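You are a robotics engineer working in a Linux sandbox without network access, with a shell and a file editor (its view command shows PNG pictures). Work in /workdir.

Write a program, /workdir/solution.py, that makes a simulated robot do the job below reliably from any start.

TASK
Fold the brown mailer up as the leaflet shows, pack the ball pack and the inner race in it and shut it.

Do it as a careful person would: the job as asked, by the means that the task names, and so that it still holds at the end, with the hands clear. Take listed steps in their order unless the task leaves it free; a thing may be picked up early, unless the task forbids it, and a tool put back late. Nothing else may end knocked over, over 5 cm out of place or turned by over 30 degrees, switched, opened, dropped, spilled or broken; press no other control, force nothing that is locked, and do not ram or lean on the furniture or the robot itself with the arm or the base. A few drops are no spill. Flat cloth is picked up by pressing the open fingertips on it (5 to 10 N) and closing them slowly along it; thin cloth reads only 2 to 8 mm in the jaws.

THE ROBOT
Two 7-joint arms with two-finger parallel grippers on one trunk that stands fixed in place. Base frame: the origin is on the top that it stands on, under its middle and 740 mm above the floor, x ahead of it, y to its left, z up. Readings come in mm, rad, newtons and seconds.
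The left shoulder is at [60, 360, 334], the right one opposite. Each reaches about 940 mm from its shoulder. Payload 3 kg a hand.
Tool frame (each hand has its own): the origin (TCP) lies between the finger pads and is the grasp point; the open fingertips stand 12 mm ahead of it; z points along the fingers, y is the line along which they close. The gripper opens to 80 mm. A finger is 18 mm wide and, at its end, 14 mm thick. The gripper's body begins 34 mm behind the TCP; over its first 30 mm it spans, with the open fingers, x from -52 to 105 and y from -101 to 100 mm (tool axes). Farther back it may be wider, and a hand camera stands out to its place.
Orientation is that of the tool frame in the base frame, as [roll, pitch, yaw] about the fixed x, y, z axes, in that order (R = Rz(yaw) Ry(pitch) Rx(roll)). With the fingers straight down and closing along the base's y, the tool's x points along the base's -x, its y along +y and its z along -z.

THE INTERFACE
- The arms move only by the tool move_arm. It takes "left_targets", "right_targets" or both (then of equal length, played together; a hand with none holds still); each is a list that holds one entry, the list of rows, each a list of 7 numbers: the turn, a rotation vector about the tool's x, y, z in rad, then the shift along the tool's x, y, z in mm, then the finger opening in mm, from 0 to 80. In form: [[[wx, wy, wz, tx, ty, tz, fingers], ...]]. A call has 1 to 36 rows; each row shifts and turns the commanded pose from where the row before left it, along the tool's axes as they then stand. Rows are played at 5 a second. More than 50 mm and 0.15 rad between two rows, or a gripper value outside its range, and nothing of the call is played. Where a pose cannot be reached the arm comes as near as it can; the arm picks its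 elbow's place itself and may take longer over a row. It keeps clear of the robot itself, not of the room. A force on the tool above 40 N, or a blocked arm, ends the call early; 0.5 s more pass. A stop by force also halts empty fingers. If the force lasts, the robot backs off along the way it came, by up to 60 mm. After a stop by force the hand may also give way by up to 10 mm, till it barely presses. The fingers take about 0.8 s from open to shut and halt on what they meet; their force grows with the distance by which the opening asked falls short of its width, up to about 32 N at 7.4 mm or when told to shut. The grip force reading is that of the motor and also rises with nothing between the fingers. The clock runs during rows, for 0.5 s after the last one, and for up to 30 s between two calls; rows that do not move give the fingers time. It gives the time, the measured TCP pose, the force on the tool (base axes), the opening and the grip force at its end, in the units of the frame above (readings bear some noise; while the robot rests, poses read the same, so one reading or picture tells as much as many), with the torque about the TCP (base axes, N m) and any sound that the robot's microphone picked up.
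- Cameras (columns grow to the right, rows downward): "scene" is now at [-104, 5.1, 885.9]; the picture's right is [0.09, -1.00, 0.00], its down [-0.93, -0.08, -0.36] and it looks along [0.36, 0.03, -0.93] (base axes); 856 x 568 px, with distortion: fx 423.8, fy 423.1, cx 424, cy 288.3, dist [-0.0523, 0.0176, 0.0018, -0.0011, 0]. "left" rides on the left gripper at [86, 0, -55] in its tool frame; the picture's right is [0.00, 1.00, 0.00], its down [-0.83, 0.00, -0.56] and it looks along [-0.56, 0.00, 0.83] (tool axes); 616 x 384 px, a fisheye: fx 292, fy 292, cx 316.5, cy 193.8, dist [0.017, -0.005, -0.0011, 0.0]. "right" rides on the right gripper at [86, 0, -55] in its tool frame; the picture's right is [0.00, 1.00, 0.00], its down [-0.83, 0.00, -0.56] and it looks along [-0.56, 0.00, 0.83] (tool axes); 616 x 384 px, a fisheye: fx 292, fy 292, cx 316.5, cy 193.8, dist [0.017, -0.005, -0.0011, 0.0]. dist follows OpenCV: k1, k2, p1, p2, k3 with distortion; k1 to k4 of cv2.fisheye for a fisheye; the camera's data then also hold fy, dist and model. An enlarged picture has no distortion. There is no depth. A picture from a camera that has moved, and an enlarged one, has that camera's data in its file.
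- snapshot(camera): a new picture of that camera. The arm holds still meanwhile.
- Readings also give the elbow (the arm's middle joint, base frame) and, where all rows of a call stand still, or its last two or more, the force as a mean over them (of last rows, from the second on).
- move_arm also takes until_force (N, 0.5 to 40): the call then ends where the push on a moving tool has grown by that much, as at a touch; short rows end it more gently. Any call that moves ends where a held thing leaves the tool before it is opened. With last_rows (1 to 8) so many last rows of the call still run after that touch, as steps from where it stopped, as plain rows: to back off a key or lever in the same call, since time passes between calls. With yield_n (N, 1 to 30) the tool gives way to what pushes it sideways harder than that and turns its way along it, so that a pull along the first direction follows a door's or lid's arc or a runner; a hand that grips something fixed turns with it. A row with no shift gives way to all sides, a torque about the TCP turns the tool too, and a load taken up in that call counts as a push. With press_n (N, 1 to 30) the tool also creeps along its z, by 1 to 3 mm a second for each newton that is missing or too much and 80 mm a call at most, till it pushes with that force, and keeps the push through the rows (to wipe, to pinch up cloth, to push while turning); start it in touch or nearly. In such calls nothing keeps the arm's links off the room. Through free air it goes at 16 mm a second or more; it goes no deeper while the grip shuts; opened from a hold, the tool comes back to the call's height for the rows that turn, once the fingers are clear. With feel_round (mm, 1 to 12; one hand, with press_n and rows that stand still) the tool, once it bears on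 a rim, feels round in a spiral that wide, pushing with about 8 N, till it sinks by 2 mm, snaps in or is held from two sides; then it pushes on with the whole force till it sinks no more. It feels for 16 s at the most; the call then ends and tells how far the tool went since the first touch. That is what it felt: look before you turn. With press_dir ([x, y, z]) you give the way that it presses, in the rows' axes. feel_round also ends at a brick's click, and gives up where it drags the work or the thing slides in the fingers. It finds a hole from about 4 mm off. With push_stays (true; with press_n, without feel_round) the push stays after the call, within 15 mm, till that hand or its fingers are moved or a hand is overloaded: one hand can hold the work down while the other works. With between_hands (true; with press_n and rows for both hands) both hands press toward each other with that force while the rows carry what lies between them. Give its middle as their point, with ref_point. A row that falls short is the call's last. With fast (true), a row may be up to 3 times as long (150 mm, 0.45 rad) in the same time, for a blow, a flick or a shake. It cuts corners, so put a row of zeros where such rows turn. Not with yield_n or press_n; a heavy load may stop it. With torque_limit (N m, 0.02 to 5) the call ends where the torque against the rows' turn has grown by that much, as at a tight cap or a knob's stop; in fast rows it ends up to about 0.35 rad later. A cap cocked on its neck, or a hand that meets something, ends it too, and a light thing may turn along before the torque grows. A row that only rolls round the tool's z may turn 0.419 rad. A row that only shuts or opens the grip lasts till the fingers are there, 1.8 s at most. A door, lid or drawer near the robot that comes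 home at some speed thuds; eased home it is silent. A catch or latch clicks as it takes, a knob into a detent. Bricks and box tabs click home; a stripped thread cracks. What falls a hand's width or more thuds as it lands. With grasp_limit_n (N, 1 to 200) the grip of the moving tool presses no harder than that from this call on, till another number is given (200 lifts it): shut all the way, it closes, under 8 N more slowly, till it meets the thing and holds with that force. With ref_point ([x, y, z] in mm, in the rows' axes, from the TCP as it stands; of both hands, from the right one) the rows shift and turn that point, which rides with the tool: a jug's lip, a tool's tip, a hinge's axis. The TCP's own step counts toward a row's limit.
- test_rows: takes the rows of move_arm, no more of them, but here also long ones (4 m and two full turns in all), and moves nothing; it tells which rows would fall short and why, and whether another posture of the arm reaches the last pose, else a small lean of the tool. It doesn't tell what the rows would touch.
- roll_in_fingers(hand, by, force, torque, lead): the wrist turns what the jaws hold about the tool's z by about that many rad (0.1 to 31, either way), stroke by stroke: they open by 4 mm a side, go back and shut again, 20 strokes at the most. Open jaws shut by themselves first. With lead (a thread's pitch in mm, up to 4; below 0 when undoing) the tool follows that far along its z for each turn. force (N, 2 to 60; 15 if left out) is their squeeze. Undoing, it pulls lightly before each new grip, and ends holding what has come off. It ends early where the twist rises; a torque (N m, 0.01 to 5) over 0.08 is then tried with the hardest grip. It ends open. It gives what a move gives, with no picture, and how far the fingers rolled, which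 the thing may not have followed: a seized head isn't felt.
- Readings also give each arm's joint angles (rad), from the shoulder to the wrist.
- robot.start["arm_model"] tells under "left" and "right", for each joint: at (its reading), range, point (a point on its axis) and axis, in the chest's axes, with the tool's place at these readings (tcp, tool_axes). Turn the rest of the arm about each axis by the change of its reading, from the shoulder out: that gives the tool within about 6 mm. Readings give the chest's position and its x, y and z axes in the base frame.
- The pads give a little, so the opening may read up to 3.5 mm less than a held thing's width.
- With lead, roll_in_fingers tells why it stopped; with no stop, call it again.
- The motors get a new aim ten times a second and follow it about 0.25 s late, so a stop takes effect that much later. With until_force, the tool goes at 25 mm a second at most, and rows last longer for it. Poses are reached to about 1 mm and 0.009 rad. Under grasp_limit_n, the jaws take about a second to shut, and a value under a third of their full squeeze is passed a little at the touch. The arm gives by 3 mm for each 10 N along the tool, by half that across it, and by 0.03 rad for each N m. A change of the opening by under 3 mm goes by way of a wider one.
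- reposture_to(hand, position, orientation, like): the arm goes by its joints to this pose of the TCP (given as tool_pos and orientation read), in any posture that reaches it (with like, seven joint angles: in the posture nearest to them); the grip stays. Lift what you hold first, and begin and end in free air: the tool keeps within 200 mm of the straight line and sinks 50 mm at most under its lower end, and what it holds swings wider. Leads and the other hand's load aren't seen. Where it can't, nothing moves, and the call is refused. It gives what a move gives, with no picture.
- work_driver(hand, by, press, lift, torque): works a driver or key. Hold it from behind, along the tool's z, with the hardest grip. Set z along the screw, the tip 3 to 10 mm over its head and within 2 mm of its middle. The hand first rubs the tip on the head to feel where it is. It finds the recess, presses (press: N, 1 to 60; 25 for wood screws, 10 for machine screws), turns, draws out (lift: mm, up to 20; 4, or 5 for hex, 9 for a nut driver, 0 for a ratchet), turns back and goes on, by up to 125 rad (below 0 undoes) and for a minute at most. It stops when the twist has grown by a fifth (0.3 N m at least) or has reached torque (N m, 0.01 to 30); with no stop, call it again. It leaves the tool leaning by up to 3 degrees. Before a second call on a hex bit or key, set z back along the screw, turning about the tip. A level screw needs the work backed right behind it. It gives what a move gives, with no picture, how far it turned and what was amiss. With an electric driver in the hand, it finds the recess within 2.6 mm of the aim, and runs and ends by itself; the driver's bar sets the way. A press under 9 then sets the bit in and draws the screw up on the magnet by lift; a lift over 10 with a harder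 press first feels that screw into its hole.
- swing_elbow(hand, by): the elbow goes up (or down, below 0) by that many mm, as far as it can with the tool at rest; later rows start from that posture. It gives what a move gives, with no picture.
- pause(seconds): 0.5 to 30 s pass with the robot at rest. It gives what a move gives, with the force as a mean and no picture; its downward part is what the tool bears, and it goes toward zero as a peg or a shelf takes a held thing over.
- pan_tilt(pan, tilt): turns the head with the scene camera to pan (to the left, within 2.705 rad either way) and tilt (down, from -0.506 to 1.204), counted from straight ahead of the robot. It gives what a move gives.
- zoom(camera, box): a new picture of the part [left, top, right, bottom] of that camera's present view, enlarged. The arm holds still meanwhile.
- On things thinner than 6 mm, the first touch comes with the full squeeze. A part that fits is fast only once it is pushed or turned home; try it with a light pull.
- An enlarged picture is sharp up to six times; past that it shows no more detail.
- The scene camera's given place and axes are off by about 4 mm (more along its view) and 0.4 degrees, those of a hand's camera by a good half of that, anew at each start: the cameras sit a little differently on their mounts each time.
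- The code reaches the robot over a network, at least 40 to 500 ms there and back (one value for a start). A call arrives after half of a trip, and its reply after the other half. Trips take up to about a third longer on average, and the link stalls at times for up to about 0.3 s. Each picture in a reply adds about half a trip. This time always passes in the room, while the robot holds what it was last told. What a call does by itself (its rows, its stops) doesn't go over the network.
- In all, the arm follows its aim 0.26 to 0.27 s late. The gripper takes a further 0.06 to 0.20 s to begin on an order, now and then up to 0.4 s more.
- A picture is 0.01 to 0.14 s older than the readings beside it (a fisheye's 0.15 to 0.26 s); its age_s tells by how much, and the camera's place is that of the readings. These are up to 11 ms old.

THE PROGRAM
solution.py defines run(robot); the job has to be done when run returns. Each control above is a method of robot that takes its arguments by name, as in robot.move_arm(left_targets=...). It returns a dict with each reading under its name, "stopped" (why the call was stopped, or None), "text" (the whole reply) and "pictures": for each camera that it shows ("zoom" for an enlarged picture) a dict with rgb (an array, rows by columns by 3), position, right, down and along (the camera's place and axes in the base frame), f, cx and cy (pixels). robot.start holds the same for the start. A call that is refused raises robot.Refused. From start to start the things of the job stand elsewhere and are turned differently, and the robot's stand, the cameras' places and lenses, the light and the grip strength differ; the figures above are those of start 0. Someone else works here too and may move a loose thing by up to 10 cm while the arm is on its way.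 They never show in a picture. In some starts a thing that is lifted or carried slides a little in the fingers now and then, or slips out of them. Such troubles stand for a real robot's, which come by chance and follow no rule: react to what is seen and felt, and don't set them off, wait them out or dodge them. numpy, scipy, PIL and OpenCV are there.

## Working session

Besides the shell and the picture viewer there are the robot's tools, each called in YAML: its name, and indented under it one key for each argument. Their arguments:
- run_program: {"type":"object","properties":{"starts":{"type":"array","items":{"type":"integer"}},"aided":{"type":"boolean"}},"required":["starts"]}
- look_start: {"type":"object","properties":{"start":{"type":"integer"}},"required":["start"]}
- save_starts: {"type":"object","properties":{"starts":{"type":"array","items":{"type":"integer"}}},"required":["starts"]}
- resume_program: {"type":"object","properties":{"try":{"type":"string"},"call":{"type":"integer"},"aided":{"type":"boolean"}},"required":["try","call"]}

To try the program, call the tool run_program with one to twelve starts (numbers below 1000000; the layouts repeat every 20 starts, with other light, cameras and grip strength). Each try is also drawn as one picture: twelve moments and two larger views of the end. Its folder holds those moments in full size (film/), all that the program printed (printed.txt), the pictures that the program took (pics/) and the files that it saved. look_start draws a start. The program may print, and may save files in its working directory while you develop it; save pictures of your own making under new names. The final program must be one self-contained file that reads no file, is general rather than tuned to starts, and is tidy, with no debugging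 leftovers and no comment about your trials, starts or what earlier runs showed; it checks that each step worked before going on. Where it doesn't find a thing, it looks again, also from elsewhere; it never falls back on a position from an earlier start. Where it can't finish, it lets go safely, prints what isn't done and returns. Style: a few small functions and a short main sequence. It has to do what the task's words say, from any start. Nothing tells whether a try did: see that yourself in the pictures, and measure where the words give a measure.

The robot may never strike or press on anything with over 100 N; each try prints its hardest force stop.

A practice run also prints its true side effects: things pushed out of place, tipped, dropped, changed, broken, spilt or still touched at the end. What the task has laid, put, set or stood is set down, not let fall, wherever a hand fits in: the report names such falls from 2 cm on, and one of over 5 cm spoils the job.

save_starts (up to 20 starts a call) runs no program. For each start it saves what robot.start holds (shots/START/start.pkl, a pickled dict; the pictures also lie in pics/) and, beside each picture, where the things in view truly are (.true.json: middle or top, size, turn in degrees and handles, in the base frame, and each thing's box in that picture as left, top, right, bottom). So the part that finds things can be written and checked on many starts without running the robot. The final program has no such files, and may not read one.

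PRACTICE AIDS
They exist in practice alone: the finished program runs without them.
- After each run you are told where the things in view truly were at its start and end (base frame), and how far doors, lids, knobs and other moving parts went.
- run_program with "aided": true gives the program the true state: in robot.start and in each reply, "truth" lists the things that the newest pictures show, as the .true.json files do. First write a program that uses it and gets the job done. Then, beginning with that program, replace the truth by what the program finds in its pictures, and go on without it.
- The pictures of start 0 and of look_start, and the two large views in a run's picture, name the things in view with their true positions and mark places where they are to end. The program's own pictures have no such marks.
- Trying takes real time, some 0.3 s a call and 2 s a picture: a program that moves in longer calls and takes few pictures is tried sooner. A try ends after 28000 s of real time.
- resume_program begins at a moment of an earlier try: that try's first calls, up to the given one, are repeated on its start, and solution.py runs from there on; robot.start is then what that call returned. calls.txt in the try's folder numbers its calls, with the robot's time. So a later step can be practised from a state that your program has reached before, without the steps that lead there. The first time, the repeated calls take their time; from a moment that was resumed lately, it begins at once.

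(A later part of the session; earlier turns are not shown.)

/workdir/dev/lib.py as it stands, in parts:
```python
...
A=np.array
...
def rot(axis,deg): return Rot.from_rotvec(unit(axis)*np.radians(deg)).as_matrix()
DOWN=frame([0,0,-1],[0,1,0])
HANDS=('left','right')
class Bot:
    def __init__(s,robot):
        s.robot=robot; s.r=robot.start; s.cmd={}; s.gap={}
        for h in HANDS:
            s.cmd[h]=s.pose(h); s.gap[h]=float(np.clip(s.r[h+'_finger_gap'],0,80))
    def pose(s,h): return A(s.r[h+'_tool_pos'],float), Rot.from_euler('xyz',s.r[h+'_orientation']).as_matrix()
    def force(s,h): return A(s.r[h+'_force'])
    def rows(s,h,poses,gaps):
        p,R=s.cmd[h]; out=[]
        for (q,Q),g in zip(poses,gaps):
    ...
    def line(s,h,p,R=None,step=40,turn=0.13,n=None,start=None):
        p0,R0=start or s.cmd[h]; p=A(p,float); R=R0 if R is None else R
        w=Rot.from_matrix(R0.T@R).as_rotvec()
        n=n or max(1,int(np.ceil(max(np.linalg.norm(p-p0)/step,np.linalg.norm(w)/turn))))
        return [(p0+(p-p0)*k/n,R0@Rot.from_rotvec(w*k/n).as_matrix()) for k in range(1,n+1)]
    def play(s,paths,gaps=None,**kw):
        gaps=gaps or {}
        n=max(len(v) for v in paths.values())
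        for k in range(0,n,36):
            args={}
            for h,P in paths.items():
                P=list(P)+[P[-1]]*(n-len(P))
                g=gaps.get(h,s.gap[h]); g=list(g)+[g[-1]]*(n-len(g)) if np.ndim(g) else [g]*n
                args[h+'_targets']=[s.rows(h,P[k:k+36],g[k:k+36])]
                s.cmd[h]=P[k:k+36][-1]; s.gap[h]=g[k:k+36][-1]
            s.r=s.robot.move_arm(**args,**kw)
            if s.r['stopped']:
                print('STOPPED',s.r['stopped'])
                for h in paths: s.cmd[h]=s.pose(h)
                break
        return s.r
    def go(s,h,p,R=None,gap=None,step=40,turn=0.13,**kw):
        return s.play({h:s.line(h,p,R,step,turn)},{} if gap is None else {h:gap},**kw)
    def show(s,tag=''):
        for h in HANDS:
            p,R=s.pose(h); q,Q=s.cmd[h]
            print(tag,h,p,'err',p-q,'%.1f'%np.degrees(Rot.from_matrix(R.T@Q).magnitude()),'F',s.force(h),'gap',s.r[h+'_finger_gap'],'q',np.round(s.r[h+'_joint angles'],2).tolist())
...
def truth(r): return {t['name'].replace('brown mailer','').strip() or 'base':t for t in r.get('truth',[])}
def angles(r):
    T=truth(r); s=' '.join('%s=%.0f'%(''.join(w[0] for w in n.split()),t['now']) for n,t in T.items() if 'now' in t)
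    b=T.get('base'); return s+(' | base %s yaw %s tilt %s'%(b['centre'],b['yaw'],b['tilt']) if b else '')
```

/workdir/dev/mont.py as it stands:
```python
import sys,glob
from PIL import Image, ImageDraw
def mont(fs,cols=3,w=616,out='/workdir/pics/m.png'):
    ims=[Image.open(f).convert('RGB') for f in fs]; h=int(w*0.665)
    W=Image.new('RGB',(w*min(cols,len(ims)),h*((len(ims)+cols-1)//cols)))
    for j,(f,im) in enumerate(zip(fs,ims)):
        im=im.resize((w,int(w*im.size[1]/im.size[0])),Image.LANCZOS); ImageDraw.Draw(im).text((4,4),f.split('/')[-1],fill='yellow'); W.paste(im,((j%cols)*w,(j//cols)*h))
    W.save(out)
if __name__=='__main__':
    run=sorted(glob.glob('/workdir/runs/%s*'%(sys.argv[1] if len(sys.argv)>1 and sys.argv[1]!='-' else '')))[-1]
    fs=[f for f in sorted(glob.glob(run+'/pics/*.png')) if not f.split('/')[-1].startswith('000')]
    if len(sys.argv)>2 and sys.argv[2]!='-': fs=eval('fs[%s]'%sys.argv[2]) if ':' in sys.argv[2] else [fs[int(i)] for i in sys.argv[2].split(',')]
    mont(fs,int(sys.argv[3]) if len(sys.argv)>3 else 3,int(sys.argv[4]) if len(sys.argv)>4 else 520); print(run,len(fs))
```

View /workdir/pics/m.png

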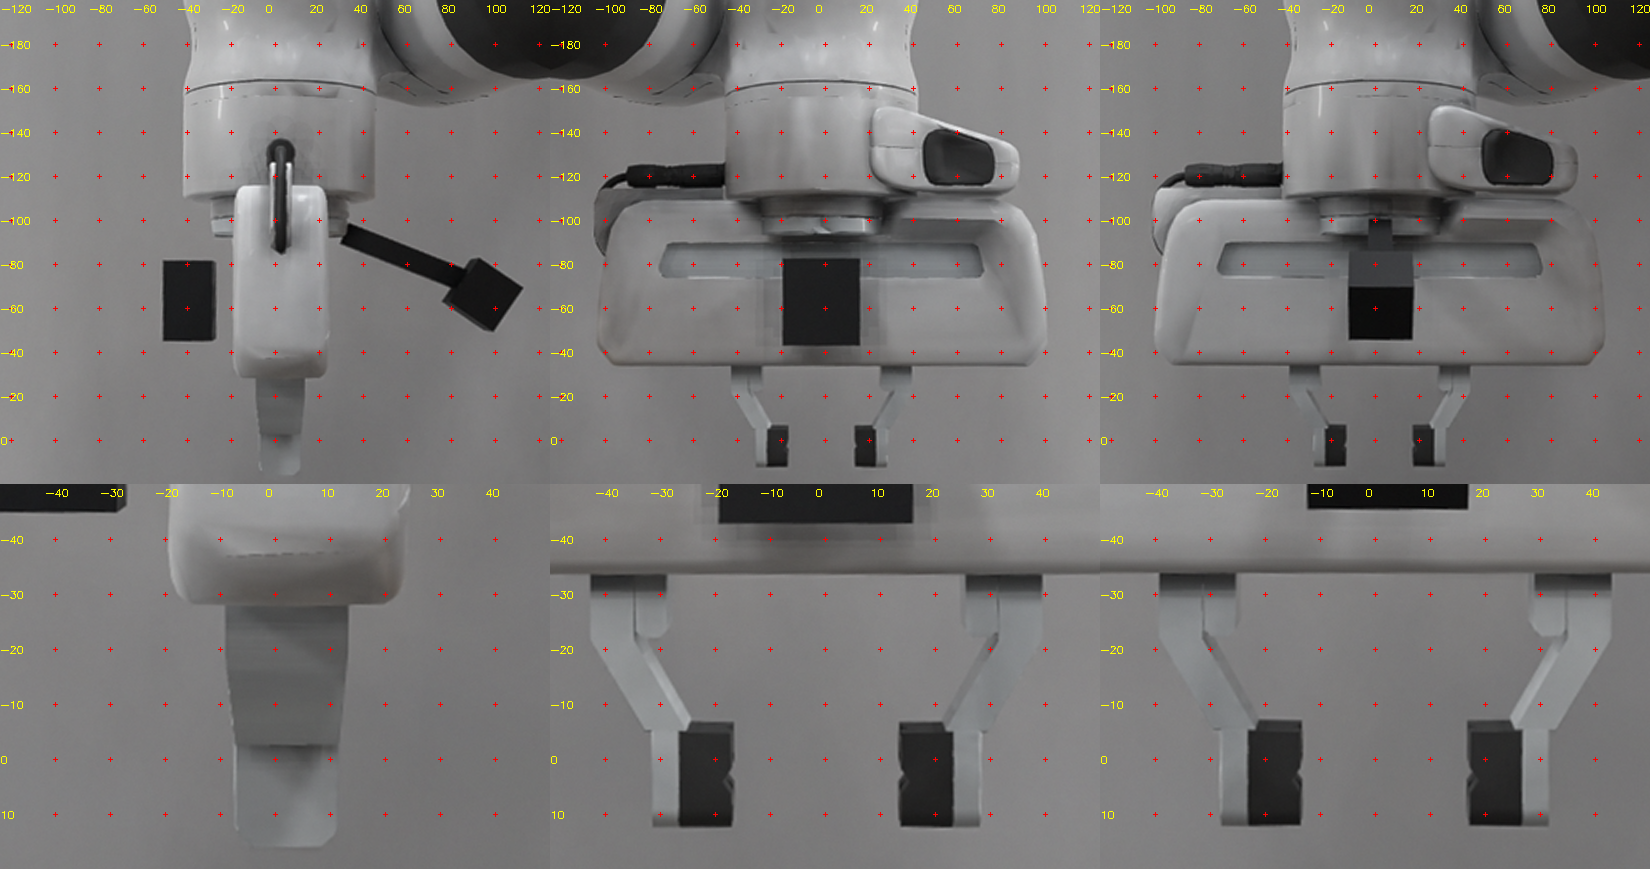

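```bash
cd /workdir
cat >> dev/lib.py <<'EOF'
class Box:
    def __init__(s,x,y,yaw): s.o=A([x,y,0.]); s.R=rot([0,0,1],yaw-90)
    def P(s,*p): return s.o+s.R@A(p if len(p)==3 else p[0],float)
    def loc(s,p): return s.R.T@(A(p)-s.o)
def truebox(r):
    t=truth(r); b=t['base']; return Box(b['centre'][0],b['centre'][1],b['yaw'])
def via(b,h,*poses,step=40,turn=0.13):
    out=[]; st=b.cmd[h]
    for p,R in poses:
        out+=b.line(h,p,R,step,turn,start=st); st=out[-1]
    return out
EOF
cat > solution.py <<'EOF'
import sys; sys.path.insert(0,'/workdir/dev')
from lib import *
def run(robot):
    b=Bot(robot); b.gap['left']=0; B=Box(231.6,9,88.3); Z=[0,0,1]
    b.go('left',B.P(-25,20,25),B.R@DOWN)
    b.go('left',B.P(-25,20,10),step=2,until_force=4); b.go('left',b.cmd['left'][0]-A([0,0,2])); b.show()
    R=B.R@rot(Z,180)@DOWN
    b.play({'right':via(b,'right',([480,-150,200],rot(Z,90)@DOWN),(B.P(136,-40,80),R),(B.P(136,-40,22),R))},{'right':0})
    b.go('right',B.P(136,-40,8),step=2,until_force=3); b.show()
    z0=b.pose('right')[0][2]
    b.go('right',B.P(136,-40,z0+0.7))
    b.go('right',B.P(125,-40,z0+0.7),step=1,until_force=3); b.show(); print(B.loc(b.pose('right')[0]))
    x0=B.loc(b.pose('right')[0])[0]-0.6
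    for a in (3,6,10,15,20,25):
        t=np.radians(a); b.go('right',B.P(x0-66*(1-np.cos(t)),-40,z0+0.7+66*np.sin(t)),step=2)
        print(a,b.force('right'),b.force('left'),angles(b.r))
EOF
```

```text
(no output)
```

resume_program:
  try: "006_start10"
  call: 12
  aided: true

```text
start 10: the program ran to its end; ended at 42 s after 13 calls; force stops 0; side effects: parcel is still touched; picture: runs/009_start10/film.png
truly, at the start (base frame, mm): brown mailer middle [232.0, 9.0, 2.0], turned 88.0 degrees; ball pack middle [139.0, 246.0, 10.0], turned -54.0 degrees; brown mailer inside top [228.0, 9.0, 3.0], turned 88.0 degrees; inner race middle [69.0, -221.0, 10.0], turned -97.0 degrees; brown mailer right front ear middle [323.0, 121.0, 2.0], turned to -0.0 degrees (shut 90.0, open 0.0); brown mailer left front ear middle [316.0, -108.0, 2.0], turned to -0.0 degrees (shut 90.0, open 0.0); brown mailer right inner wall middle [237.0, 206.0, 2.0], turned to 0.0 degrees (shut 90.0, open 0.0); brown mailer right wall top middle [236.0, 171.0, 2.0], turned to 0.0 degrees (shut 90.0, open 0.0); brown mailer right outer wall middle [235.0, 135.0, 2.0], turned to -0.0 degrees (shut 90.0, open 0.0); brown mailer front wall middle [320.0, 6.0, 2.0], turned to 0.0 degrees (shut 90.0, open 0.0)
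truly, at the end (base frame, mm): brown mailer middle [228.0, 9.0, 2.0], turned 88.0 degrees; ball pack middle [139.0, 246.0, 10.0], turned -54.0 degrees; inner race middle [69.0, -221.0, 10.0], turned -97.0 degrees; brown mailer front wall middle [317.0, 6.0, 2.0], turned to 0.0 degrees (shut 90.0, open 0.0); brown mailer back wall middle [139.0, 12.0, 2.0], turned to 0.0 degrees (shut 90.0, open 0.0); brown mailer left front ear middle [312.0, -108.0, 2.0], turned to 0.0 degrees (shut 90.0, open 0.0); brown mailer right outer wall middle [232.0, 135.0, 2.0], turned to 0.0 degrees (shut 90.0, open 0.0); brown mailer right back ear middle [144.0, 127.0, 2.0], turned to 0.0 degrees (shut 90.0, open 0.0); brown mailer right wall top middle [233.0, 171.0, 2.0], turned to -0.0 degrees (shut 90.0, open 0.0); brown mailer right front ear middle [319.0, 121.0, 2.0], turned to 0.0 degrees (shut 90.0, open 0.0); brown mailer left outer wall middle [224.0, -117.0, 2.0], turned to 0.0 degrees (shut 90.0, open 0.0); brown mailer left back ear middle [136.0, -103.0, 2.0], turned to 0.0 degrees (shut 90.0, open 0.0); brown mailer lid middle [51.0, 15.0, 2.0], turned to -0.0 degrees (shut 90.0, open 0.0); brown mailer left wall top middle [222.0, -152.0, 2.0], turned to -0.0 degrees (shut 90.0, open 0.0); brown mailer right lid wing middle [55.0, 121.0, 2.0], turned to 0.0 degrees (shut 90.0, open 0.0); brown mailer right inner wall middle [234.0, 206.0, 2.0], turned to -0.0 degrees (shut 90.0, open 0.0)
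truly, parts that move: brown mailer right front ear turns from 90 (shut) to 0 (open) degrees: -0 at the start, -0 to -0 on the way, 0 at the end; brown mailer left front ear turns from 90 (shut) to 0 (open) degrees: -0 at the start, -0 to -0 on the way, 0 at the end; brown mailer right inner wall turns from 90 (shut) to 0 (open) degrees: 0 at the start, 0 to 0 on the way, -0 at the end; brown mailer right wall top turns from 90 (shut) to 0 (open) degrees: 0 at the start, 0 to 0 on the way, -0 at the end; brown mailer right outer wall turns from 90 (shut) to 0 (open) degrees: -0 at the start, -0 to -0 on the way, 0 at the end; brown mailer front wall turns from 90 (shut) to 0 (open) degrees: 0 at the start, 0 to 0 on the way, 0 at the end; brown mailer left outer wall turns from 90 (shut) to 0 (open) degrees: -0 at the start, -0 to -0 on the way, 0 at the end; brown mailer left wall top turns from 90 (shut) to 0 (open) degrees: 0 at the start, 0 to 0 on the way, -0 at the end
STOPPED stopped in row 7 (left hand): the force on the tool changed by as much as was asked; the commanded pose now lies on the row's line, as far along as the tool got
 left [207.6  29.3  15.3] err [ 0.  -0.1  1.9] 0.0 F [0.6 1.8 6.9] gap 0.0 q [0.96, 0.35, 0.06, 2.75, -0.56, 0.04, 1.55]
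 right [ 500.7 -249.9  250.5] err [ 0.  -0.3  0. ] 0.0 F [-0.4 -0.2  0.3] gap 79.8 q [0.11, -0.17, 0.13, 2.49, 0.04, 0.82, 0.22]
STOPPED stopped in row 7 (right hand): the force on the tool changed by as much as was asked; the commanded pose now lies on the row's line, as far along as the tool got
 left [207.5  29.3  15.4] err [-0.1 -0.1  2. ] 0.0 F [0.  0.1 2.1] gap 0.0 q [0.96, 0.35, 0.06, 2.75, -0.56, 0.04, 1.55]
 right [365.4 -34.2  12.4] err [0. 0. 0.] 0.0 F [-0.1 -1.3  1.4] gap 0.0 q [0.54, 0.46, 0.19, 2.5, -0.44, 0.2, -1.97]
 left [207.6  29.3  15.4] err [ 0.  -0.1  2. ] 0.0 F [-0.5 -0.4  1.3] gap 0.0 q [0.96, 0.35, 0.06, 2.75, -0.56, 0.04, 1.55]
 right [356.8 -35.4  12.5] err [ 1.4 -0.7 -0.6] 0.1 F [ 0.  -0.7 -0.4] gap 0.0 q [0.56, 0.45, 0.18, 2.52, -0.45, 0.19, -1.95]
[126.5 -40.7  12.5]
3 [ 0.3 -0.1 -0.1] [-0.3 -0.1  0.4] fw=0 bw=-0 lfe=0 row=0 rbe=0 rwt=-0 rfe=0 low=0 lbe=0 l=0 rlw=0 lwt=-0 | base [228.0, 9.0, 2.0] yaw 88.0 tilt 0
6 [-1.1 -0.3 -0.5] [-0.5  0.   0. ] fw=0 bw=-0 lfe=0 row=0 rbe=0 rwt=-0 rfe=0 low=0 lbe=0 l=0 rlw=0 lwt=-0 | base [228.0, 9.0, 2.0] yaw 88.0 tilt 0
10 [-0.6 -0.3  0. ] [-0.5  1.2 -0.1] fw=0 bw=-0 lfe=0 row=0 rbe=0 rwt=-0 rfe=0 low=0 lbe=0 l=0 rlw=0 lwt=-0 | base [228.0, 9.0, 2.0] yaw 88.0 tilt 0
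15 [-0.4  0.9  0.2] [0.2 0.7 0.8] fw=0 bw=0 lfe=0 row=0 rbe=0 rwt=-0 rfe=0 low=0 lbe=0 l=0 lwt=-0 rlw=0 | base [228.0, 9.0, 2.0] yaw 88.0 tilt 0
20 [0.  0.  0.5] [0.1 1.  0.1] fw=0 bw=0 lfe=0 row=0 rbe=0 rwt=-0 rfe=0 low=0 lbe=0 l=-0 rlw=0 lwt=-0 | base [228.0, 9.0, 2.0] yaw 88.0 tilt 0
25 [-0.8 -0.4  0.4] [-0.4  0.7  0.5] fw=0 bw=0 lfe=0 row=0 rbe=0 rwt=-0 rfe=0 low=0 lbe=0 l=-0 rlw=0 lwt=-0 | base [228.0, 9.0, 2.0] yaw 88.0 tilt 0
```

```bash
cd /workdir; cat > solution.py <<'EOF'
import sys; sys.path.insert(0,'/workdir/dev')
from lib import *
def run(robot):
    b=Bot(robot); b.gap['left']=0; B=Box(231.6,9,88.3); Z=[0,0,1]
    b.go('left',B.P(-25,20,25),B.R@DOWN)
    b.go('left',B.P(-25,20,10),step=2,until_force=4)
    r=b.play({'left':[b.cmd['left']]*6},press_n=15,push_stays=True); b.show(); print(r['text'].split('\n')[-3:])
    R=B.R@rot(Z,180)@DOWN
    b.play({'right':via(b,'right',([480,-150,200],rot(Z,90)@DOWN),(B.P(136,-40,80),R),(B.P(136,-40,22),R))},{'right':0})
    b.go('right',B.P(136,-40,8),step=2,until_force=3); b.show()
    z0=b.pose('right')[0][2]
    b.go('right',B.P(136,-40,z0+0.9))
    b.go('right',B.P(125,-40,z0+0.9),step=1,until_force=3); b.show(); print(B.loc(b.pose('right')[0]))
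    x0=B.loc(b.pose('right')[0])[0]-0.8
    for a in (0,3,6,10,15,20,25):
        t=np.radians(a); b.go('right',B.P(x0-66*(1-np.cos(t)),-40,z0+0.9+66*np.sin(t)),step=2)
        print(a,B.loc(b.pose('right')[0]),b.force('right'),b.force('left'),angles(b.r)[:12],truth(b.r)['base']['centre'])
EOF
```

```text
(no output)
```

resume_program:
  try: "006_start10"
  call: 12
  aided: true

```text
start 10: the program ran to its end; ended at 44 s after 14 calls; force stops 1, the hardest at 40 N; side effects: parcel is still touched; picture: runs/010_start10/film.png
truly, at the start (base frame, mm): brown mailer middle [232.0, 9.0, 2.0], turned 88.0 degrees; ball pack middle [139.0, 246.0, 10.0], turned -54.0 degrees; brown mailer inside top [228.0, 9.0, 3.0], turned 88.0 degrees; inner race middle [69.0, -221.0, 10.0], turned -97.0 degrees; brown mailer right front ear middle [323.0, 121.0, 2.0], turned to -0.0 degrees (shut 90.0, open 0.0); brown mailer left front ear middle [316.0, -108.0, 2.0], turned to -0.0 degrees (shut 90.0, open 0.0); brown mailer right inner wall middle [237.0, 206.0, 2.0], turned to 0.0 degrees (shut 90.0, open 0.0); brown mailer right wall top middle [236.0, 171.0, 2.0], turned to 0.0 degrees (shut 90.0, open 0.0); brown mailer right outer wall middle [235.0, 135.0, 2.0], turned to -0.0 degrees (shut 90.0, open 0.0); brown mailer front wall middle [320.0, 6.0, 2.0], turned to 0.0 degrees (shut 90.0, open 0.0)
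truly, at the end (base frame, mm): brown mailer middle [225.0, 9.0, 2.0], turned 87.0 degrees; ball pack middle [139.0, 246.0, 10.0], turned -54.0 degrees; brown mailer inside top [221.0, 10.0, 3.0], turned 87.0 degrees; inner race middle [69.0, -221.0, 10.0], turned -97.0 degrees; brown mailer front wall middle [314.0, 5.0, 2.0], turned to 0.9 degrees (shut 90.0, open 0.0); brown mailer back wall middle [136.0, 14.0, 2.0], turned to 0.0 degrees (shut 90.0, open 0.0); brown mailer left front ear middle [308.0, -110.0, 2.0], turned to 0.0 degrees (shut 90.0, open 0.0); brown mailer right outer wall middle [231.0, 135.0, 2.0], turned to 0.0 degrees (shut 90.0, open 0.0); brown mailer right back ear middle [143.0, 128.0, 2.0], turned to 0.0 degrees (shut 90.0, open 0.0); brown mailer right front ear middle [318.0, 120.0, 2.0], turned to 0.0 degrees (shut 90.0, open 0.0); brown mailer right wall top middle [233.0, 171.0, 2.0], turned to -0.0 degrees (shut 90.0, open 0.0); brown mailer left outer wall middle [220.0, -116.0, 2.0], turned to 0.0 degrees (shut 90.0, open 0.0); brown mailer left back ear middle [132.0, -101.0, 2.0], turned to 0.0 degrees (shut 90.0, open 0.0); brown mailer lid middle [49.0, 18.0, 2.0], turned to -0.0 degrees (shut 90.0, open 0.0); brown mailer right inner wall middle [235.0, 206.0, 2.0], turned to -0.0 degrees (shut 90.0, open 0.0); brown mailer right lid wing middle [54.0, 124.0, 2.0], turned to 0.0 degrees (shut 90.0, open 0.0)
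truly, parts that move: brown mailer right front ear turns from 90 (shut) to 0 (open) degrees: -0 at the start, -0 to -0 on the way, 0 at the end; brown mailer left front ear turns from 90 (shut) to 0 (open) degrees: -0 at the start, -0 to -0 on the way, 0 at the end; brown mailer right inner wall turns from 90 (shut) to 0 (open) degrees: 0 at the start, 0 to 0 on the way, -0 at the end; brown mailer right wall top turns from 90 (shut) to 0 (open) degrees: 0 at the start, 0 to 0 on the way, -0 at the end; brown mailer right outer wall turns from 90 (shut) to 0 (open) degrees: -0 at the start, -0 to -0 on the way, 0 at the end; brown mailer front wall turns from 90 (shut) to 0 (open) degrees: 0 at the start, 0 to 0.9 on the way, 0.9 at the end; brown mailer back wall turns from 90 (shut) to 0 (open) degrees: -0 at the start, -0 to -0 on the way, 0 at the end; brown mailer left outer wall turns from 90 (shut) to 0 (open) degrees: -0 at the start, -0 to -0 on the way, 0 at the end
STOPPED stopped in row 7 (left hand): the force on the tool changed by as much as was asked; the commanded pose now lies on the row's line, as far along as the tool got
 left [207.3  28.9  15.2] err [ 0.   0.1 -0.2] 0.2 F [-1.6  0.9 16.5] gap 0.0 q [0.97, 0.35, 0.05, 2.75, -0.56, 0.04, 1.55]
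 right [ 500.7 -249.9  250.5] err [ 0.  -0.3  0. ] 0.0 F [-0.1  0.   0.3] gap 79.8 q [0.11, -0.17, 0.13, 2.49, 0.04, 0.82, 0.22]
['chest position: [0.0, 0.0, 333.8]', 'chest axes: [[1.0, 0.0, 0.0001], [0.0, 1.0, 0.0], [-0.0001, 0.0, 1.0]]', 'head pan, tilt: [0.03, 1.042]']
STOPPED stopped in row 7 (right hand): the force on the tool passed its limit at 40 N (the readings are from after the stop); the commanded pose is now the measured one
 left [207.4  29.   15.4] err [0.1 0.2 0. ] 0.2 F [-0.7  0.9  1.1] gap 0.0 q [0.96, 0.35, 0.06, 2.75, -0.56, 0.04, 1.55]
 right [365.7 -34.4  12.5] err [0. 0. 0.] 0.0 F [-0.1  0.5  0.6] gap 0.0 q [0.55, 0.46, 0.19, 2.5, -0.44, 0.2, -1.97]
 left [207.2  28.9  15.4] err [-0.1  0.1  0. ] 0.2 F [-0.1  0.5  0.7] gap 0.0 q [0.97, 0.35, 0.05, 2.75, -0.56, 0.04, 1.55]
 right [354.9 -34.5  13.4] err [-0.5  0.2  0. ] 0.1 F [ 0.6 -0.4  0.6] gap 0.0 q [0.57, 0.45, 0.18, 2.53, -0.44, 0.18, -1.94]
[124.5 -39.8  13.4]
0 [123.6 -39.7  13.4] [ 0.4 -0.6 -0.2] [0.  0.4 1.4] fw=-0 bw=0 l [225.0, 9.0, 2.0]
3 [123.3 -40.1  16.6] [ 0.2 -1.2  1.1] [-0.8 -0.5  0.9] fw=1 bw=-0 l [225.0, 9.0, 2.0]
6 [123.4 -39.8  20.4] [-1.   0.  -0.5] [-0.1 -0.1  1. ] fw=1 bw=-0 l [225.0, 9.0, 2.0]
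10 [122.9 -39.2  24. ] [ 0.3  0.5 -0.4] [ 0.1 -0.1  0.5] fw=1 bw=-0 l [225.0, 9.0, 2.0]
15 [122.1 -39.5  30. ] [ 0.3 -0.7 -0.5] [-0.1  0.3  1.6] fw=1 bw=0 lf [225.0, 9.0, 2.0]
20 [119.6 -39.   35.1] [ 0.2 -0.3 -0.1] [-0.2 -0.6  0.3] fw=1 bw=0 lf [225.0, 9.0, 2.0]
25 [118. -39.  41.] [ 0.7 -0.1  0.4] [-0.2  0.7  0.4] fw=1 bw=0 lf [225.0, 9.0, 2.0]
```

```bash
cd /workdir; cat runs/010_start10/calls.txt | sed -n 13,18p; cat > solution.py <<'EOF'
import sys; sys.path.insert(0,'/workdir/dev')
from lib import *
def run(robot):
    b=Bot(robot); b.gap['left']=0; b.gap['right']=0; B=Box(231.6,9,88.3); Z=[0,0,1]
    R=B.R@rot(Z,180)@DOWN
    z0=12.4
    b.go('right',B.P(136,-40,16),R,step=3); b.go('right',B.P(136,-40,z0+0.9),step=1); b.show()
    for x in (132,131,130,129):
        b.go('right',B.P(x,-40,z0+0.9),step=1); print(x,B.loc(b.pose('right')[0]),b.force('right'),b.force('left'),truth(b.r)['base']['centre'])
    x0=129.5
    for a in (0,3,6,10,15,20,25):
        t=np.radians(a); b.go('right',B.P(x0-66*(1-np.cos(t)),-40,z0+0.9+66*np.sin(t)),step=2)
        print(a,B.loc(b.pose('right')[0]),b.force('right'),b.force('left'),angles(b.r)[:12],truth(b.r)['base']['centre'])
EOF
```

```text
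13 18.6 s move_arm
14 20.7 s move_arm
15 22.6 s move_arm
16 28.9 s move_arm
17 31.0 s move_arm
18 32.0 s move_arm
```

resume_program:
  try: "010_start10"
  call: 16
  aided: true

```text
start 10: the program ran to its end; ended at 45 s after 13 calls; force stops 0; side effects: parcel is still touched; picture: runs/011_start10/film.png
truly, at the start (base frame, mm): brown mailer middle [232.0, 9.0, 2.0], turned 88.0 degrees; ball pack middle [139.0, 246.0, 10.0], turned -54.0 degrees; brown mailer inside top [228.0, 9.0, 3.0], turned 88.0 degrees; inner race middle [69.0, -221.0, 10.0], turned -97.0 degrees; brown mailer right front ear middle [323.0, 121.0, 2.0], turned to -0.0 degrees (shut 90.0, open 0.0); brown mailer left front ear middle [316.0, -108.0, 2.0], turned to -0.0 degrees (shut 90.0, open 0.0); brown mailer right inner wall middle [237.0, 206.0, 2.0], turned to 0.0 degrees (shut 90.0, open 0.0); brown mailer right wall top middle [236.0, 171.0, 2.0], turned to 0.0 degrees (shut 90.0, open 0.0); brown mailer right outer wall middle [235.0, 135.0, 2.0], turned to -0.0 degrees (shut 90.0, open 0.0); brown mailer front wall middle [320.0, 6.0, 2.0], turned to 0.0 degrees (shut 90.0, open 0.0)
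truly, at the end (base frame, mm): brown mailer middle [230.0, 9.0, 2.0], turned 88.0 degrees; ball pack middle [139.0, 246.0, 10.0], turned -54.0 degrees; brown mailer inside top [226.0, 9.0, 3.0], turned 88.0 degrees; inner race middle [69.0, -221.0, 10.0], turned -97.0 degrees; brown mailer front wall middle [319.0, 5.0, 2.0], turned to 0.0 degrees (shut 90.0, open 0.0); brown mailer back wall middle [141.0, 13.0, 2.0], turned to 0.0 degrees (shut 90.0, open 0.0); brown mailer left front ear middle [313.0, -110.0, 2.0], turned to -0.0 degrees (shut 90.0, open 0.0); brown mailer right outer wall middle [236.0, 135.0, 2.0], turned to 0.0 degrees (shut 90.0, open 0.0); brown mailer right back ear middle [148.0, 128.0, 2.0], turned to 0.0 degrees (shut 90.0, open 0.0); brown mailer right wall top middle [237.0, 171.0, 2.0], turned to -0.0 degrees (shut 90.0, open 0.0); brown mailer left outer wall middle [225.0, -117.0, 2.0], turned to 0.0 degrees (shut 90.0, open 0.0); brown mailer right front ear middle [323.0, 120.0, 2.0], turned to 0.0 degrees (shut 90.0, open 0.0); brown mailer left back ear middle [138.0, -102.0, 2.0], turned to 0.0 degrees (shut 90.0, open 0.0); brown mailer lid middle [54.0, 16.0, 2.0], turned to -0.0 degrees (shut 90.0, open 0.0); brown mailer right lid wing middle [58.0, 122.0, 2.0], turned to 0.0 degrees (shut 90.0, open 0.0); brown mailer left wall top middle [224.0, -153.0, 2.0], turned to -0.0 degrees (shut 90.0, open 0.0)
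truly, parts that move: brown mailer right front ear turns from 90 (shut) to 0 (open) degrees: -0 at the start, -0 to -0 on the way, 0 at the end; brown mailer left front ear turns from 90 (shut) to 0 (open) degrees: -0 at the start, -0 to -0 on the way, -0 at the end; brown mailer right inner wall turns from 90 (shut) to 0 (open) degrees: 0 at the start, 0 to 0 on the way, -0 at the end; brown mailer right wall top turns from 90 (shut) to 0 (open) degrees: 0 at the start, 0 to 0 on the way, -0 at the end; brown mailer right outer wall turns from 90 (shut) to 0 (open) degrees: -0 at the start, -0 to -0 on the way, 0 at the end; brown mailer front wall turns from 90 (shut) to 0 (open) degrees: 0 at the start, 0 to 5 on the way, 0 at the end; brown mailer back wall turns from 90 (shut) to 0 (open) degrees: -0 at the start, -0 to -0 on the way, 0 at the end; brown mailer left outer wall turns from 90 (shut) to 0 (open) degrees: -0 at the start, -0 to -0 on the way, 0 at the end
 left [207.4  28.8  15.3] err [0. 0. 0.] 0.0 F [-1.2  1.  14.4] gap 0.0 q [0.97, 0.35, 0.05, 2.75, -0.56, 0.04, 1.55]
 right [364.4 -36.7  13.2] err [-2.  -1.7 -0.1] 0.3 F [-0.3 -0.6  0.4] gap 0.1 q [0.54, 0.46, 0.19, 2.51, -0.44, 0.2, -1.97]
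132 [130.5 -41.8  14.4] [2.3 0.3 0.8] [-1.3  1.6 15.7] [232.0, 9.0, 2.0]
131 [130.2 -42.   13.7] [ 3.4 -0.3 -0.8] [-3.3  0.7 14.4] [232.0, 9.0, 2.0]
130 [130.1 -42.1  14.2] [6.1 0.1 1. ] [-1.5  0.7 16.3] [232.0, 9.0, 2.0]
129 [129.8 -42.3  13.9] [ 6.5 -0.7  1.6] [-3.1  1.6 15. ] [232.0, 9.0, 2.0]
0 [129.8 -41.8  13.6] [5.2 0.4 0.3] [-1.7  0.8 15. ] fw=-0 bw=0 l [231.0, 9.0, 2.0]
3 [128.3 -43.3  15.7] [ 4.8 -0.3 -0.2] [-4.1  1.5 15.2] fw=2 bw=0 lf [230.0, 9.0, 2.0]
6 [128.  -43.1  19.3] [ 3.2 -1.2 -0.1] [-3.7  1.7 15.8] fw=5 bw=0 lf [230.0, 9.0, 2.0]
10 [126.6 -42.   24.3] [-0.3  0.  -0.4] [-4.6  2.9 15.9] fw=0 bw=0 lf [230.0, 9.0, 2.0]
15 [125.4 -43.3  30.4] [-0.3 -0.5 -0.3] [-3.4  1.4 17.2] fw=0 bw=0 lf [230.0, 9.0, 2.0]
20 [123.3 -43.7  35. ] [0.  0.2 0.5] [-2.9  1.4 15.7] fw=0 bw=0 lf [230.0, 9.0, 2.0]
25 [121.4 -42.7  41. ] [-0.8 -0.7  0.2] [-4.1  1.1 16. ] fw=0 bw=0 lf [230.0, 9.0, 2.0]
```

```bash
cd /workdir; python3 - <<'EOF'
import re
s=open('dev/lib.py').read()
s=s.replace("""            s.r=s.robot.move_arm(**args,**kw)
""","""            for h in HANDS:
                if h not in paths: s.cmd[h]=s.pose(h)
            s.r=s.robot.move_arm(**args,**kw)
            if 'press_n' in kw:
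                for h in paths: s.cmd[h]=s.pose(h)
""").replace("print('STOPPED',s.r['stopped'])","print('STOPPED',s.r['stopped'][:90])")
open('dev/lib.py','w').write(s)
EOF
cat > solution.py <<'EOF'
import sys; sys.path.insert(0,'/workdir/dev')
from lib import *
def run(robot):
    b=Bot(robot); B=Box(231.6,9,88.3); Z=[0,0,1]; Y=[0,1,0]
    def rep(tag): print(tag,B.loc(b.pose('right')[0]),'cmd',B.loc(b.cmd['right'][0]),b.force('right'),b.force('left'),angles(b.r)[:12],truth(b.r)['base']['centre'])
    RL=B.R@rot(Y,-15)@DOWN; R=B.R@rot(Z,180)@DOWN
    b.play({'left':via(b,'left',(B.P(-40,-25,100),RL),(B.P(-40,-25,22),RL)),'right':via(b,'right',([520,-150,200],rot(Z,90)@DOWN),(B.P(200,-28,80),R))},{'left':0,'right':0})
    robot.snapshot(camera='scene')
    b.go('left',B.P(-40,-25,14),step=1,until_force=3)
    r=b.play({'left':[b.cmd['left']]*6},press_n=20,push_stays=True,press_dir=(b.cmd['left'][1].T@A([0,0,-1.])).tolist()); b.show()
    b.go('right',B.P(137,-28,20)); rep('near'); b.go('right',B.P(135,-28,13.3),step=1.5); rep('down')
    d=(R.T@B.R@A([-1,0,0.])).tolist()
    b.play({'right':[b.cmd['right']]*3},press_n=3,press_dir=d); rep('press')
    x0,_,z0=B.loc(b.pose('right')[0])
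    last=0
    for a in (5,10,20,30,45):
        p=b.cmd['right'][0]; t=np.radians(np.linspace(last,a,6)); last=a
        P=[(p+B.R@A([66*(np.cos(k)-np.cos(t[0])),0,66*(np.sin(k)-np.sin(t[0]))]),R) for k in t[1:]]
        b.play({'right':P},press_n=3,press_dir=d); rep(a)
    p=B.loc(b.cmd['right'][0])
    for x in (90,66):
        b.go('right',B.P(x,-28,p[2]),step=4); rep('in')
        b.go('right',B.P(135,-28,p[2]-15),step=8); rep('out')
        b.r=robot.pause(seconds=5); rep('wait')
    robot.snapshot(camera='scene')
EOF
```

```text
(no output)
```

run_program:
  starts: [10]
  aided: true

```text
start 10: the program ran to its end; ended at 47 s after 19 calls; force stops 0; side effects: parcel is still touched; picture: runs/012_start10/film.png
truly, at the start (base frame, mm): brown mailer middle [232.0, 9.0, 2.0], turned 88.0 degrees; ball pack middle [139.0, 246.0, 10.0], turned -54.0 degrees; brown mailer inside top [228.0, 9.0, 3.0], turned 88.0 degrees; inner race middle [69.0, -221.0, 10.0], turned -97.0 degrees; brown mailer right front ear middle [323.0, 121.0, 2.0], turned to -0.0 degrees (shut 90.0, open 0.0); brown mailer left front ear middle [316.0, -108.0, 2.0], turned to -0.0 degrees (shut 90.0, open 0.0); brown mailer right inner wall middle [237.0, 206.0, 2.0], turned to 0.0 degrees (shut 90.0, open 0.0); brown mailer right wall top middle [236.0, 171.0, 2.0], turned to 0.0 degrees (shut 90.0, open 0.0); brown mailer right outer wall middle [235.0, 135.0, 2.0], turned to -0.0 degrees (shut 90.0, open 0.0); brown mailer front wall middle [320.0, 6.0, 2.0], turned to 0.0 degrees (shut 90.0, open 0.0)
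truly, at the end (base frame, mm): brown mailer middle [231.0, 8.0, 2.0], turned 88.0 degrees; ball pack middle [139.0, 246.0, 10.0], turned -54.0 degrees; brown mailer inside top [227.0, 9.0, 3.0], turned 88.0 degrees; inner race middle [69.0, -221.0, 10.0], turned -97.0 degrees; brown mailer back wall middle [142.0, 11.0, 2.0], turned to 0.0 degrees (shut 90.0, open 0.0); brown mailer front wall middle [320.0, 6.0, 2.0], turned to -0.0 degrees (shut 90.0, open 0.0); brown mailer left back ear middle [141.0, -104.0, 2.0], turned to 0.0 degrees (shut 90.0, open 0.0); brown mailer left outer wall middle [228.0, -118.0, 2.0], turned to 0.0 degrees (shut 90.0, open 0.0); brown mailer left front ear middle [316.0, -109.0, 2.0], turned to 0.0 degrees (shut 90.0, open 0.0); brown mailer lid middle [55.0, 13.0, 2.0], turned to -0.0 degrees (shut 90.0, open 0.0); brown mailer left wall top middle [227.0, -153.0, 2.0], turned to -0.0 degrees (shut 90.0, open 0.0); brown mailer right back ear middle [147.0, 126.0, 2.0], turned to 0.0 degrees (shut 90.0, open 0.0); brown mailer right front ear middle [322.0, 121.0, 2.0], turned to -0.0 degrees (shut 90.0, open 0.0); brown mailer right outer wall middle [235.0, 134.0, 2.0], turned to 0.0 degrees (shut 90.0, open 0.0); brown mailer left lid wing middle [52.0, -93.0, 2.0], turned to 0.0 degrees (shut 90.0, open 0.0); brown mailer left inner wall middle [226.0, -189.0, 2.0], turned to -0.0 degrees (shut 90.0, open 0.0)
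truly, parts that move: brown mailer right front ear turns from 90 (shut) to 0 (open) degrees: -0 at the start, -0 to -0 on the way, -0 at the end; brown mailer left front ear turns from 90 (shut) to 0 (open) degrees: -0 at the start, -0 to -0 on the way, 0 at the end; brown mailer right inner wall turns from 90 (shut) to 0 (open) degrees: 0 at the start, 0 to 0 on the way, 0 at the end; brown mailer right wall top turns from 90 (shut) to 0 (open) degrees: 0 at the start, 0 to 0 on the way, -0 at the end; brown mailer right outer wall turns from 90 (shut) to 0 (open) degrees: -0 at the start, -0 to -0 on the way, 0 at the end; brown mailer front wall turns from 90 (shut) to 0 (open) degrees: 0 at the start, 0 to 0 on the way, -0 at the end; brown mailer back wall turns from 90 (shut) to 0 (open) degrees: -0 at the start, -0 to -0 on the way, 0 at the end; brown mailer left back ear turns from 90 (shut) to 0 (open) degrees: 0 at the start, 0 to 0 on the way, 0 at the end
STOPPED stopped in row 7 (left hand): the force on the tool changed by as much as was asked; the c
 left [190.4 -15.3  16.8] err [0. 0. 0.] 0.0 F [ 0.3  5.9 22. ] gap 0.0 q [1.82, 0.44, -0.57, 2.67, -0.69, 0.02, 1.96]
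 right [430.6 -25.9  81.7] err [0.  0.  0.1] 0.0 F [1.  0.4 0.5] gap 0.1 q [0.3, 0.36, 0.39, 2.38, -0.32, 0.44, -2.15]
near [137.4 -27.9  20.1] cmd [137. -28.  20.] [ 0.6 -1.6 -0.2] [ 0.6  4.2 19. ] bw=0 fw=-0 l [232.0, 9.0, 2.0]
down [135.2 -27.6  13.5] cmd [135.  -28.   13.3] [-0.2  0.1 -0.2] [ 0.9  4.9 19. ] fw=-0 bw=0 l [232.0, 9.0, 2.0]
press [132.1 -27.8  13.7] cmd [132.1 -27.8  13.7] [-0.3  0.1 -0.4] [ 0.5  5.4 19.4] fw=-0 bw=0 l [232.0, 9.0, 2.0]
5 [127.  -27.9  18.9] cmd [127.  -27.9  18.9] [0.8 0.7 0.2] [ 1.   4.1 18.2] fw=-0 bw=0 l [232.0, 9.0, 2.0]
10 [121.  -27.8  24.8] cmd [121.  -27.8  24.8] [1.  0.4 0.3] [ 0.5  3.6 19.1] fw=-0 bw=0 l [231.0, 9.0, 2.0]
20 [113.2 -27.4  35.9] cmd [113.2 -27.4  35.9] [-0.3 -0.5  0.2] [ 0.4  4.4 18.4] fw=-0 bw=0 l [231.0, 9.0, 2.0]
30 [103.5 -28.2  45.9] cmd [103.5 -28.2  45.9] [ 0.  -0.5  1.2] [ 1.9  3.3 18.8] fw=-0 bw=0 l [231.0, 9.0, 2.0]
45 [ 87.8 -28.   59.5] cmd [ 87.8 -28.   59.5] [-0.1  0.9 -0.8] [ 0.7  4.2 18.5] bw=0 fw=-0 l [231.0, 9.0, 2.0]
in [ 90.  -27.6  60.4] cmd [ 90.  -28.   59.5] [-0.3  0.4 -0.5] [ 0.9  4.6 19.5] bw=0 fw=-0 l [231.0, 9.0, 2.0]
out [136.2 -27.2  44.8] cmd [135.  -28.   44.5] [-0.2  0.6 -0.5] [ 0.  4. 19.] bw=0 fw=-0 l [231.0, 9.0, 2.0]
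wait [136.  -27.   44.9] cmd [135.  -28.   44.5] [-0.2  0.4 -0.4] [ 1.2  3.5 18.5] bw=0 fw=-0 l [231.0, 9.0, 2.0]
in [ 66.3 -28.1  59.9] cmd [ 66.  -28.   59.5] [-0.3 -0.3  0. ] [ 1.   4.3 19. ] bw=0 fw=-0 l [231.0, 9.0, 2.0]
out [136.1 -27.3  45.3] cmd [135.  -28.   44.5] [-0.3  0.2 -0.4] [ 1.3  3.9 17.9] bw=0 fw=-0 l [231.0, 8.0, 2.0]
wait [136.  -27.3  45.3] cmd [135.  -28.   44.5] [-0.3 -0.6  0.2] [ 1.2  2.8 19.4] bw=0 fw=-0 l [231.0, 8.0, 2.0]
```

```bash
cd /workdir; cat > solution.py <<'EOF'
import sys; sys.path.insert(0,'/workdir/dev')
from lib import *
def run(robot):
    b=Bot(robot); B=Box(231.6,9,88.3); Z=[0,0,1]; Y=[0,1,0]; b.gap={'left':0,'right':0}
    def rep(tag): print(tag,B.loc(b.pose('right')[0]),b.force('right'),'fw',truth(b.r)['front wall']['now'],truth(b.r)['base']['centre'])
    R=B.R@rot(Z,180)@DOWN
    d=(R.T@B.R@A([-1,0,0.])).tolist()
    b.play({'right':[b.cmd['right']]*8},press_n=3,press_dir=d); rep('press')
    last=0
    for a in (10,20,30,45):
        p=b.cmd['right'][0]; t=np.radians(np.linspace(last,a,6)); last=a
        P=[(p+B.R@A([66*(np.cos(k)-np.cos(t[0])),0,66*(np.sin(k)-np.sin(t[0]))]),R) for k in t[1:]]
        b.play({'right':P},press_n=3,press_dir=d); rep(a)
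    p=B.loc(b.cmd['right'][0])
    for x in (90,66):
        b.go('right',B.P(x,-28,p[2]),step=4); rep('in')
        b.go('right',B.P(135,-28,p[2]-15),step=8); rep('out')
        b.r=robot.pause(seconds=3); rep('wait')
EOF
```

```text
(no output)
```

resume_program:
  try: "012_start10"
  call: 6
  aided: true

```text
start 10: the program ran to its end; ended at 41 s after 11 calls; force stops 0; side effects: parcel is still touched; picture: runs/013_start10/film.png
truly, at the start (base frame, mm): brown mailer middle [232.0, 9.0, 2.0], turned 88.0 degrees; ball pack middle [139.0, 246.0, 10.0], turned -54.0 degrees; brown mailer inside top [228.0, 9.0, 3.0], turned 88.0 degrees; inner race middle [69.0, -221.0, 10.0], turned -97.0 degrees; brown mailer right front ear middle [323.0, 121.0, 2.0], turned to -0.0 degrees (shut 90.0, open 0.0); brown mailer left front ear middle [316.0, -108.0, 2.0], turned to -0.0 degrees (shut 90.0, open 0.0); brown mailer right inner wall middle [237.0, 206.0, 2.0], turned to 0.0 degrees (shut 90.0, open 0.0); brown mailer right wall top middle [236.0, 171.0, 2.0], turned to 0.0 degrees (shut 90.0, open 0.0); brown mailer right outer wall middle [235.0, 135.0, 2.0], turned to -0.0 degrees (shut 90.0, open 0.0); brown mailer front wall middle [320.0, 6.0, 2.0], turned to 0.0 degrees (shut 90.0, open 0.0)
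truly, at the end (base frame, mm): brown mailer middle [231.0, 8.0, 2.0], turned 88.0 degrees; ball pack middle [139.0, 246.0, 10.0], turned -54.0 degrees; brown mailer inside top [227.0, 9.0, 3.0], turned 88.0 degrees; inner race middle [69.0, -221.0, 10.0], turned -97.0 degrees; brown mailer back wall middle [142.0, 11.0, 2.0], turned to 0.0 degrees (shut 90.0, open 0.0); brown mailer front wall middle [320.0, 6.0, 2.0], turned to 0.0 degrees (shut 90.0, open 0.0); brown mailer left back ear middle [141.0, -104.0, 2.0], turned to 0.0 degrees (shut 90.0, open 0.0); brown mailer left front ear middle [316.0, -109.0, 2.0], turned to 0.0 degrees (shut 90.0, open 0.0); brown mailer left outer wall middle [228.0, -117.0, 2.0], turned to 0.0 degrees (shut 90.0, open 0.0); brown mailer lid middle [55.0, 13.0, 2.0], turned to -0.0 degrees (shut 90.0, open 0.0); brown mailer left wall top middle [227.0, -153.0, 2.0], turned to -0.0 degrees (shut 90.0, open 0.0); brown mailer right back ear middle [147.0, 126.0, 2.0], turned to 0.0 degrees (shut 90.0, open 0.0); brown mailer right front ear middle [322.0, 121.0, 2.0], turned to -0.0 degrees (shut 90.0, open 0.0); brown mailer right outer wall middle [235.0, 134.0, 2.0], turned to 0.0 degrees (shut 90.0, open 0.0); brown mailer left lid wing middle [52.0, -93.0, 2.0], turned to 0.0 degrees (shut 90.0, open 0.0); brown mailer left inner wall middle [226.0, -189.0, 2.0], turned to -0.0 degrees (shut 90.0, open 0.0)
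truly, parts that move: brown mailer right front ear turns from 90 (shut) to 0 (open) degrees: -0 at the start, -0 to -0 on the way, -0 at the end; brown mailer left front ear turns from 90 (shut) to 0 (open) degrees: -0 at the start, -0 to -0 on the way, 0 at the end; brown mailer right inner wall turns from 90 (shut) to 0 (open) degrees: 0 at the start, 0 to 0 on the way, 0 at the end; brown mailer right wall top turns from 90 (shut) to 0 (open) degrees: 0 at the start, 0 to 0 on the way, 0 at the end; brown mailer right outer wall turns from 90 (shut) to 0 (open) degrees: -0 at the start, -0 to -0 on the way, 0 at the end; brown mailer front wall turns from 90 (shut) to 0 (open) degrees: 0 at the start, 0 to 0 on the way, 0 at the end; brown mailer back wall turns from 90 (shut) to 0 (open) degrees: -0 at the start, -0 to -0 on the way, 0 at the end; brown mailer left back ear turns from 90 (shut) to 0 (open) degrees: 0 at the start, 0 to 0 on the way, 0 at the end
press [130.2 -27.9  13.7] [ 4.3 -0.2  0.4] fw 0.0 [231.0, 9.0, 2.0]
10 [125.1 -28.   25.1] [1.  0.4 0.5] fw 0.0 [231.0, 9.0, 2.0]
20 [117.3 -28.3  36.1] [-0.8 -0.1 -0.5] fw 0.0 [231.0, 9.0, 2.0]
30 [107.7 -28.4  46.2] [-0.6 -0.5  1. ] fw 0.0 [231.0, 9.0, 2.0]
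45 [ 92.3 -27.9  60.3] [0.4 0.3 0.3] fw 0.0 [231.0, 9.0, 2.0]
in [ 90.2 -28.   60.2] [-0.6  0.3  0. ] fw 0.0 [231.0, 9.0, 2.0]
out [135.4 -26.8  44.9] [1.  0.3 0.1] fw 0.0 [231.0, 9.0, 2.0]
wait [135.4 -26.7  45. ] [ 1.1  1.  -1.1] fw 0.0 [231.0, 9.0, 2.0]
in [ 65.3 -28.4  58.5] [-0.2  0.6 -0.6] fw 0.0 [231.0, 9.0, 2.0]
out [135.4 -27.3  43.8] [0.8 0.3 0.3] fw 0.0 [231.0, 9.0, 2.0]
wait [135.7 -27.4  43.9] [0.  0.5 0.1] fw 0.0 [231.0, 8.0, 2.0]
```

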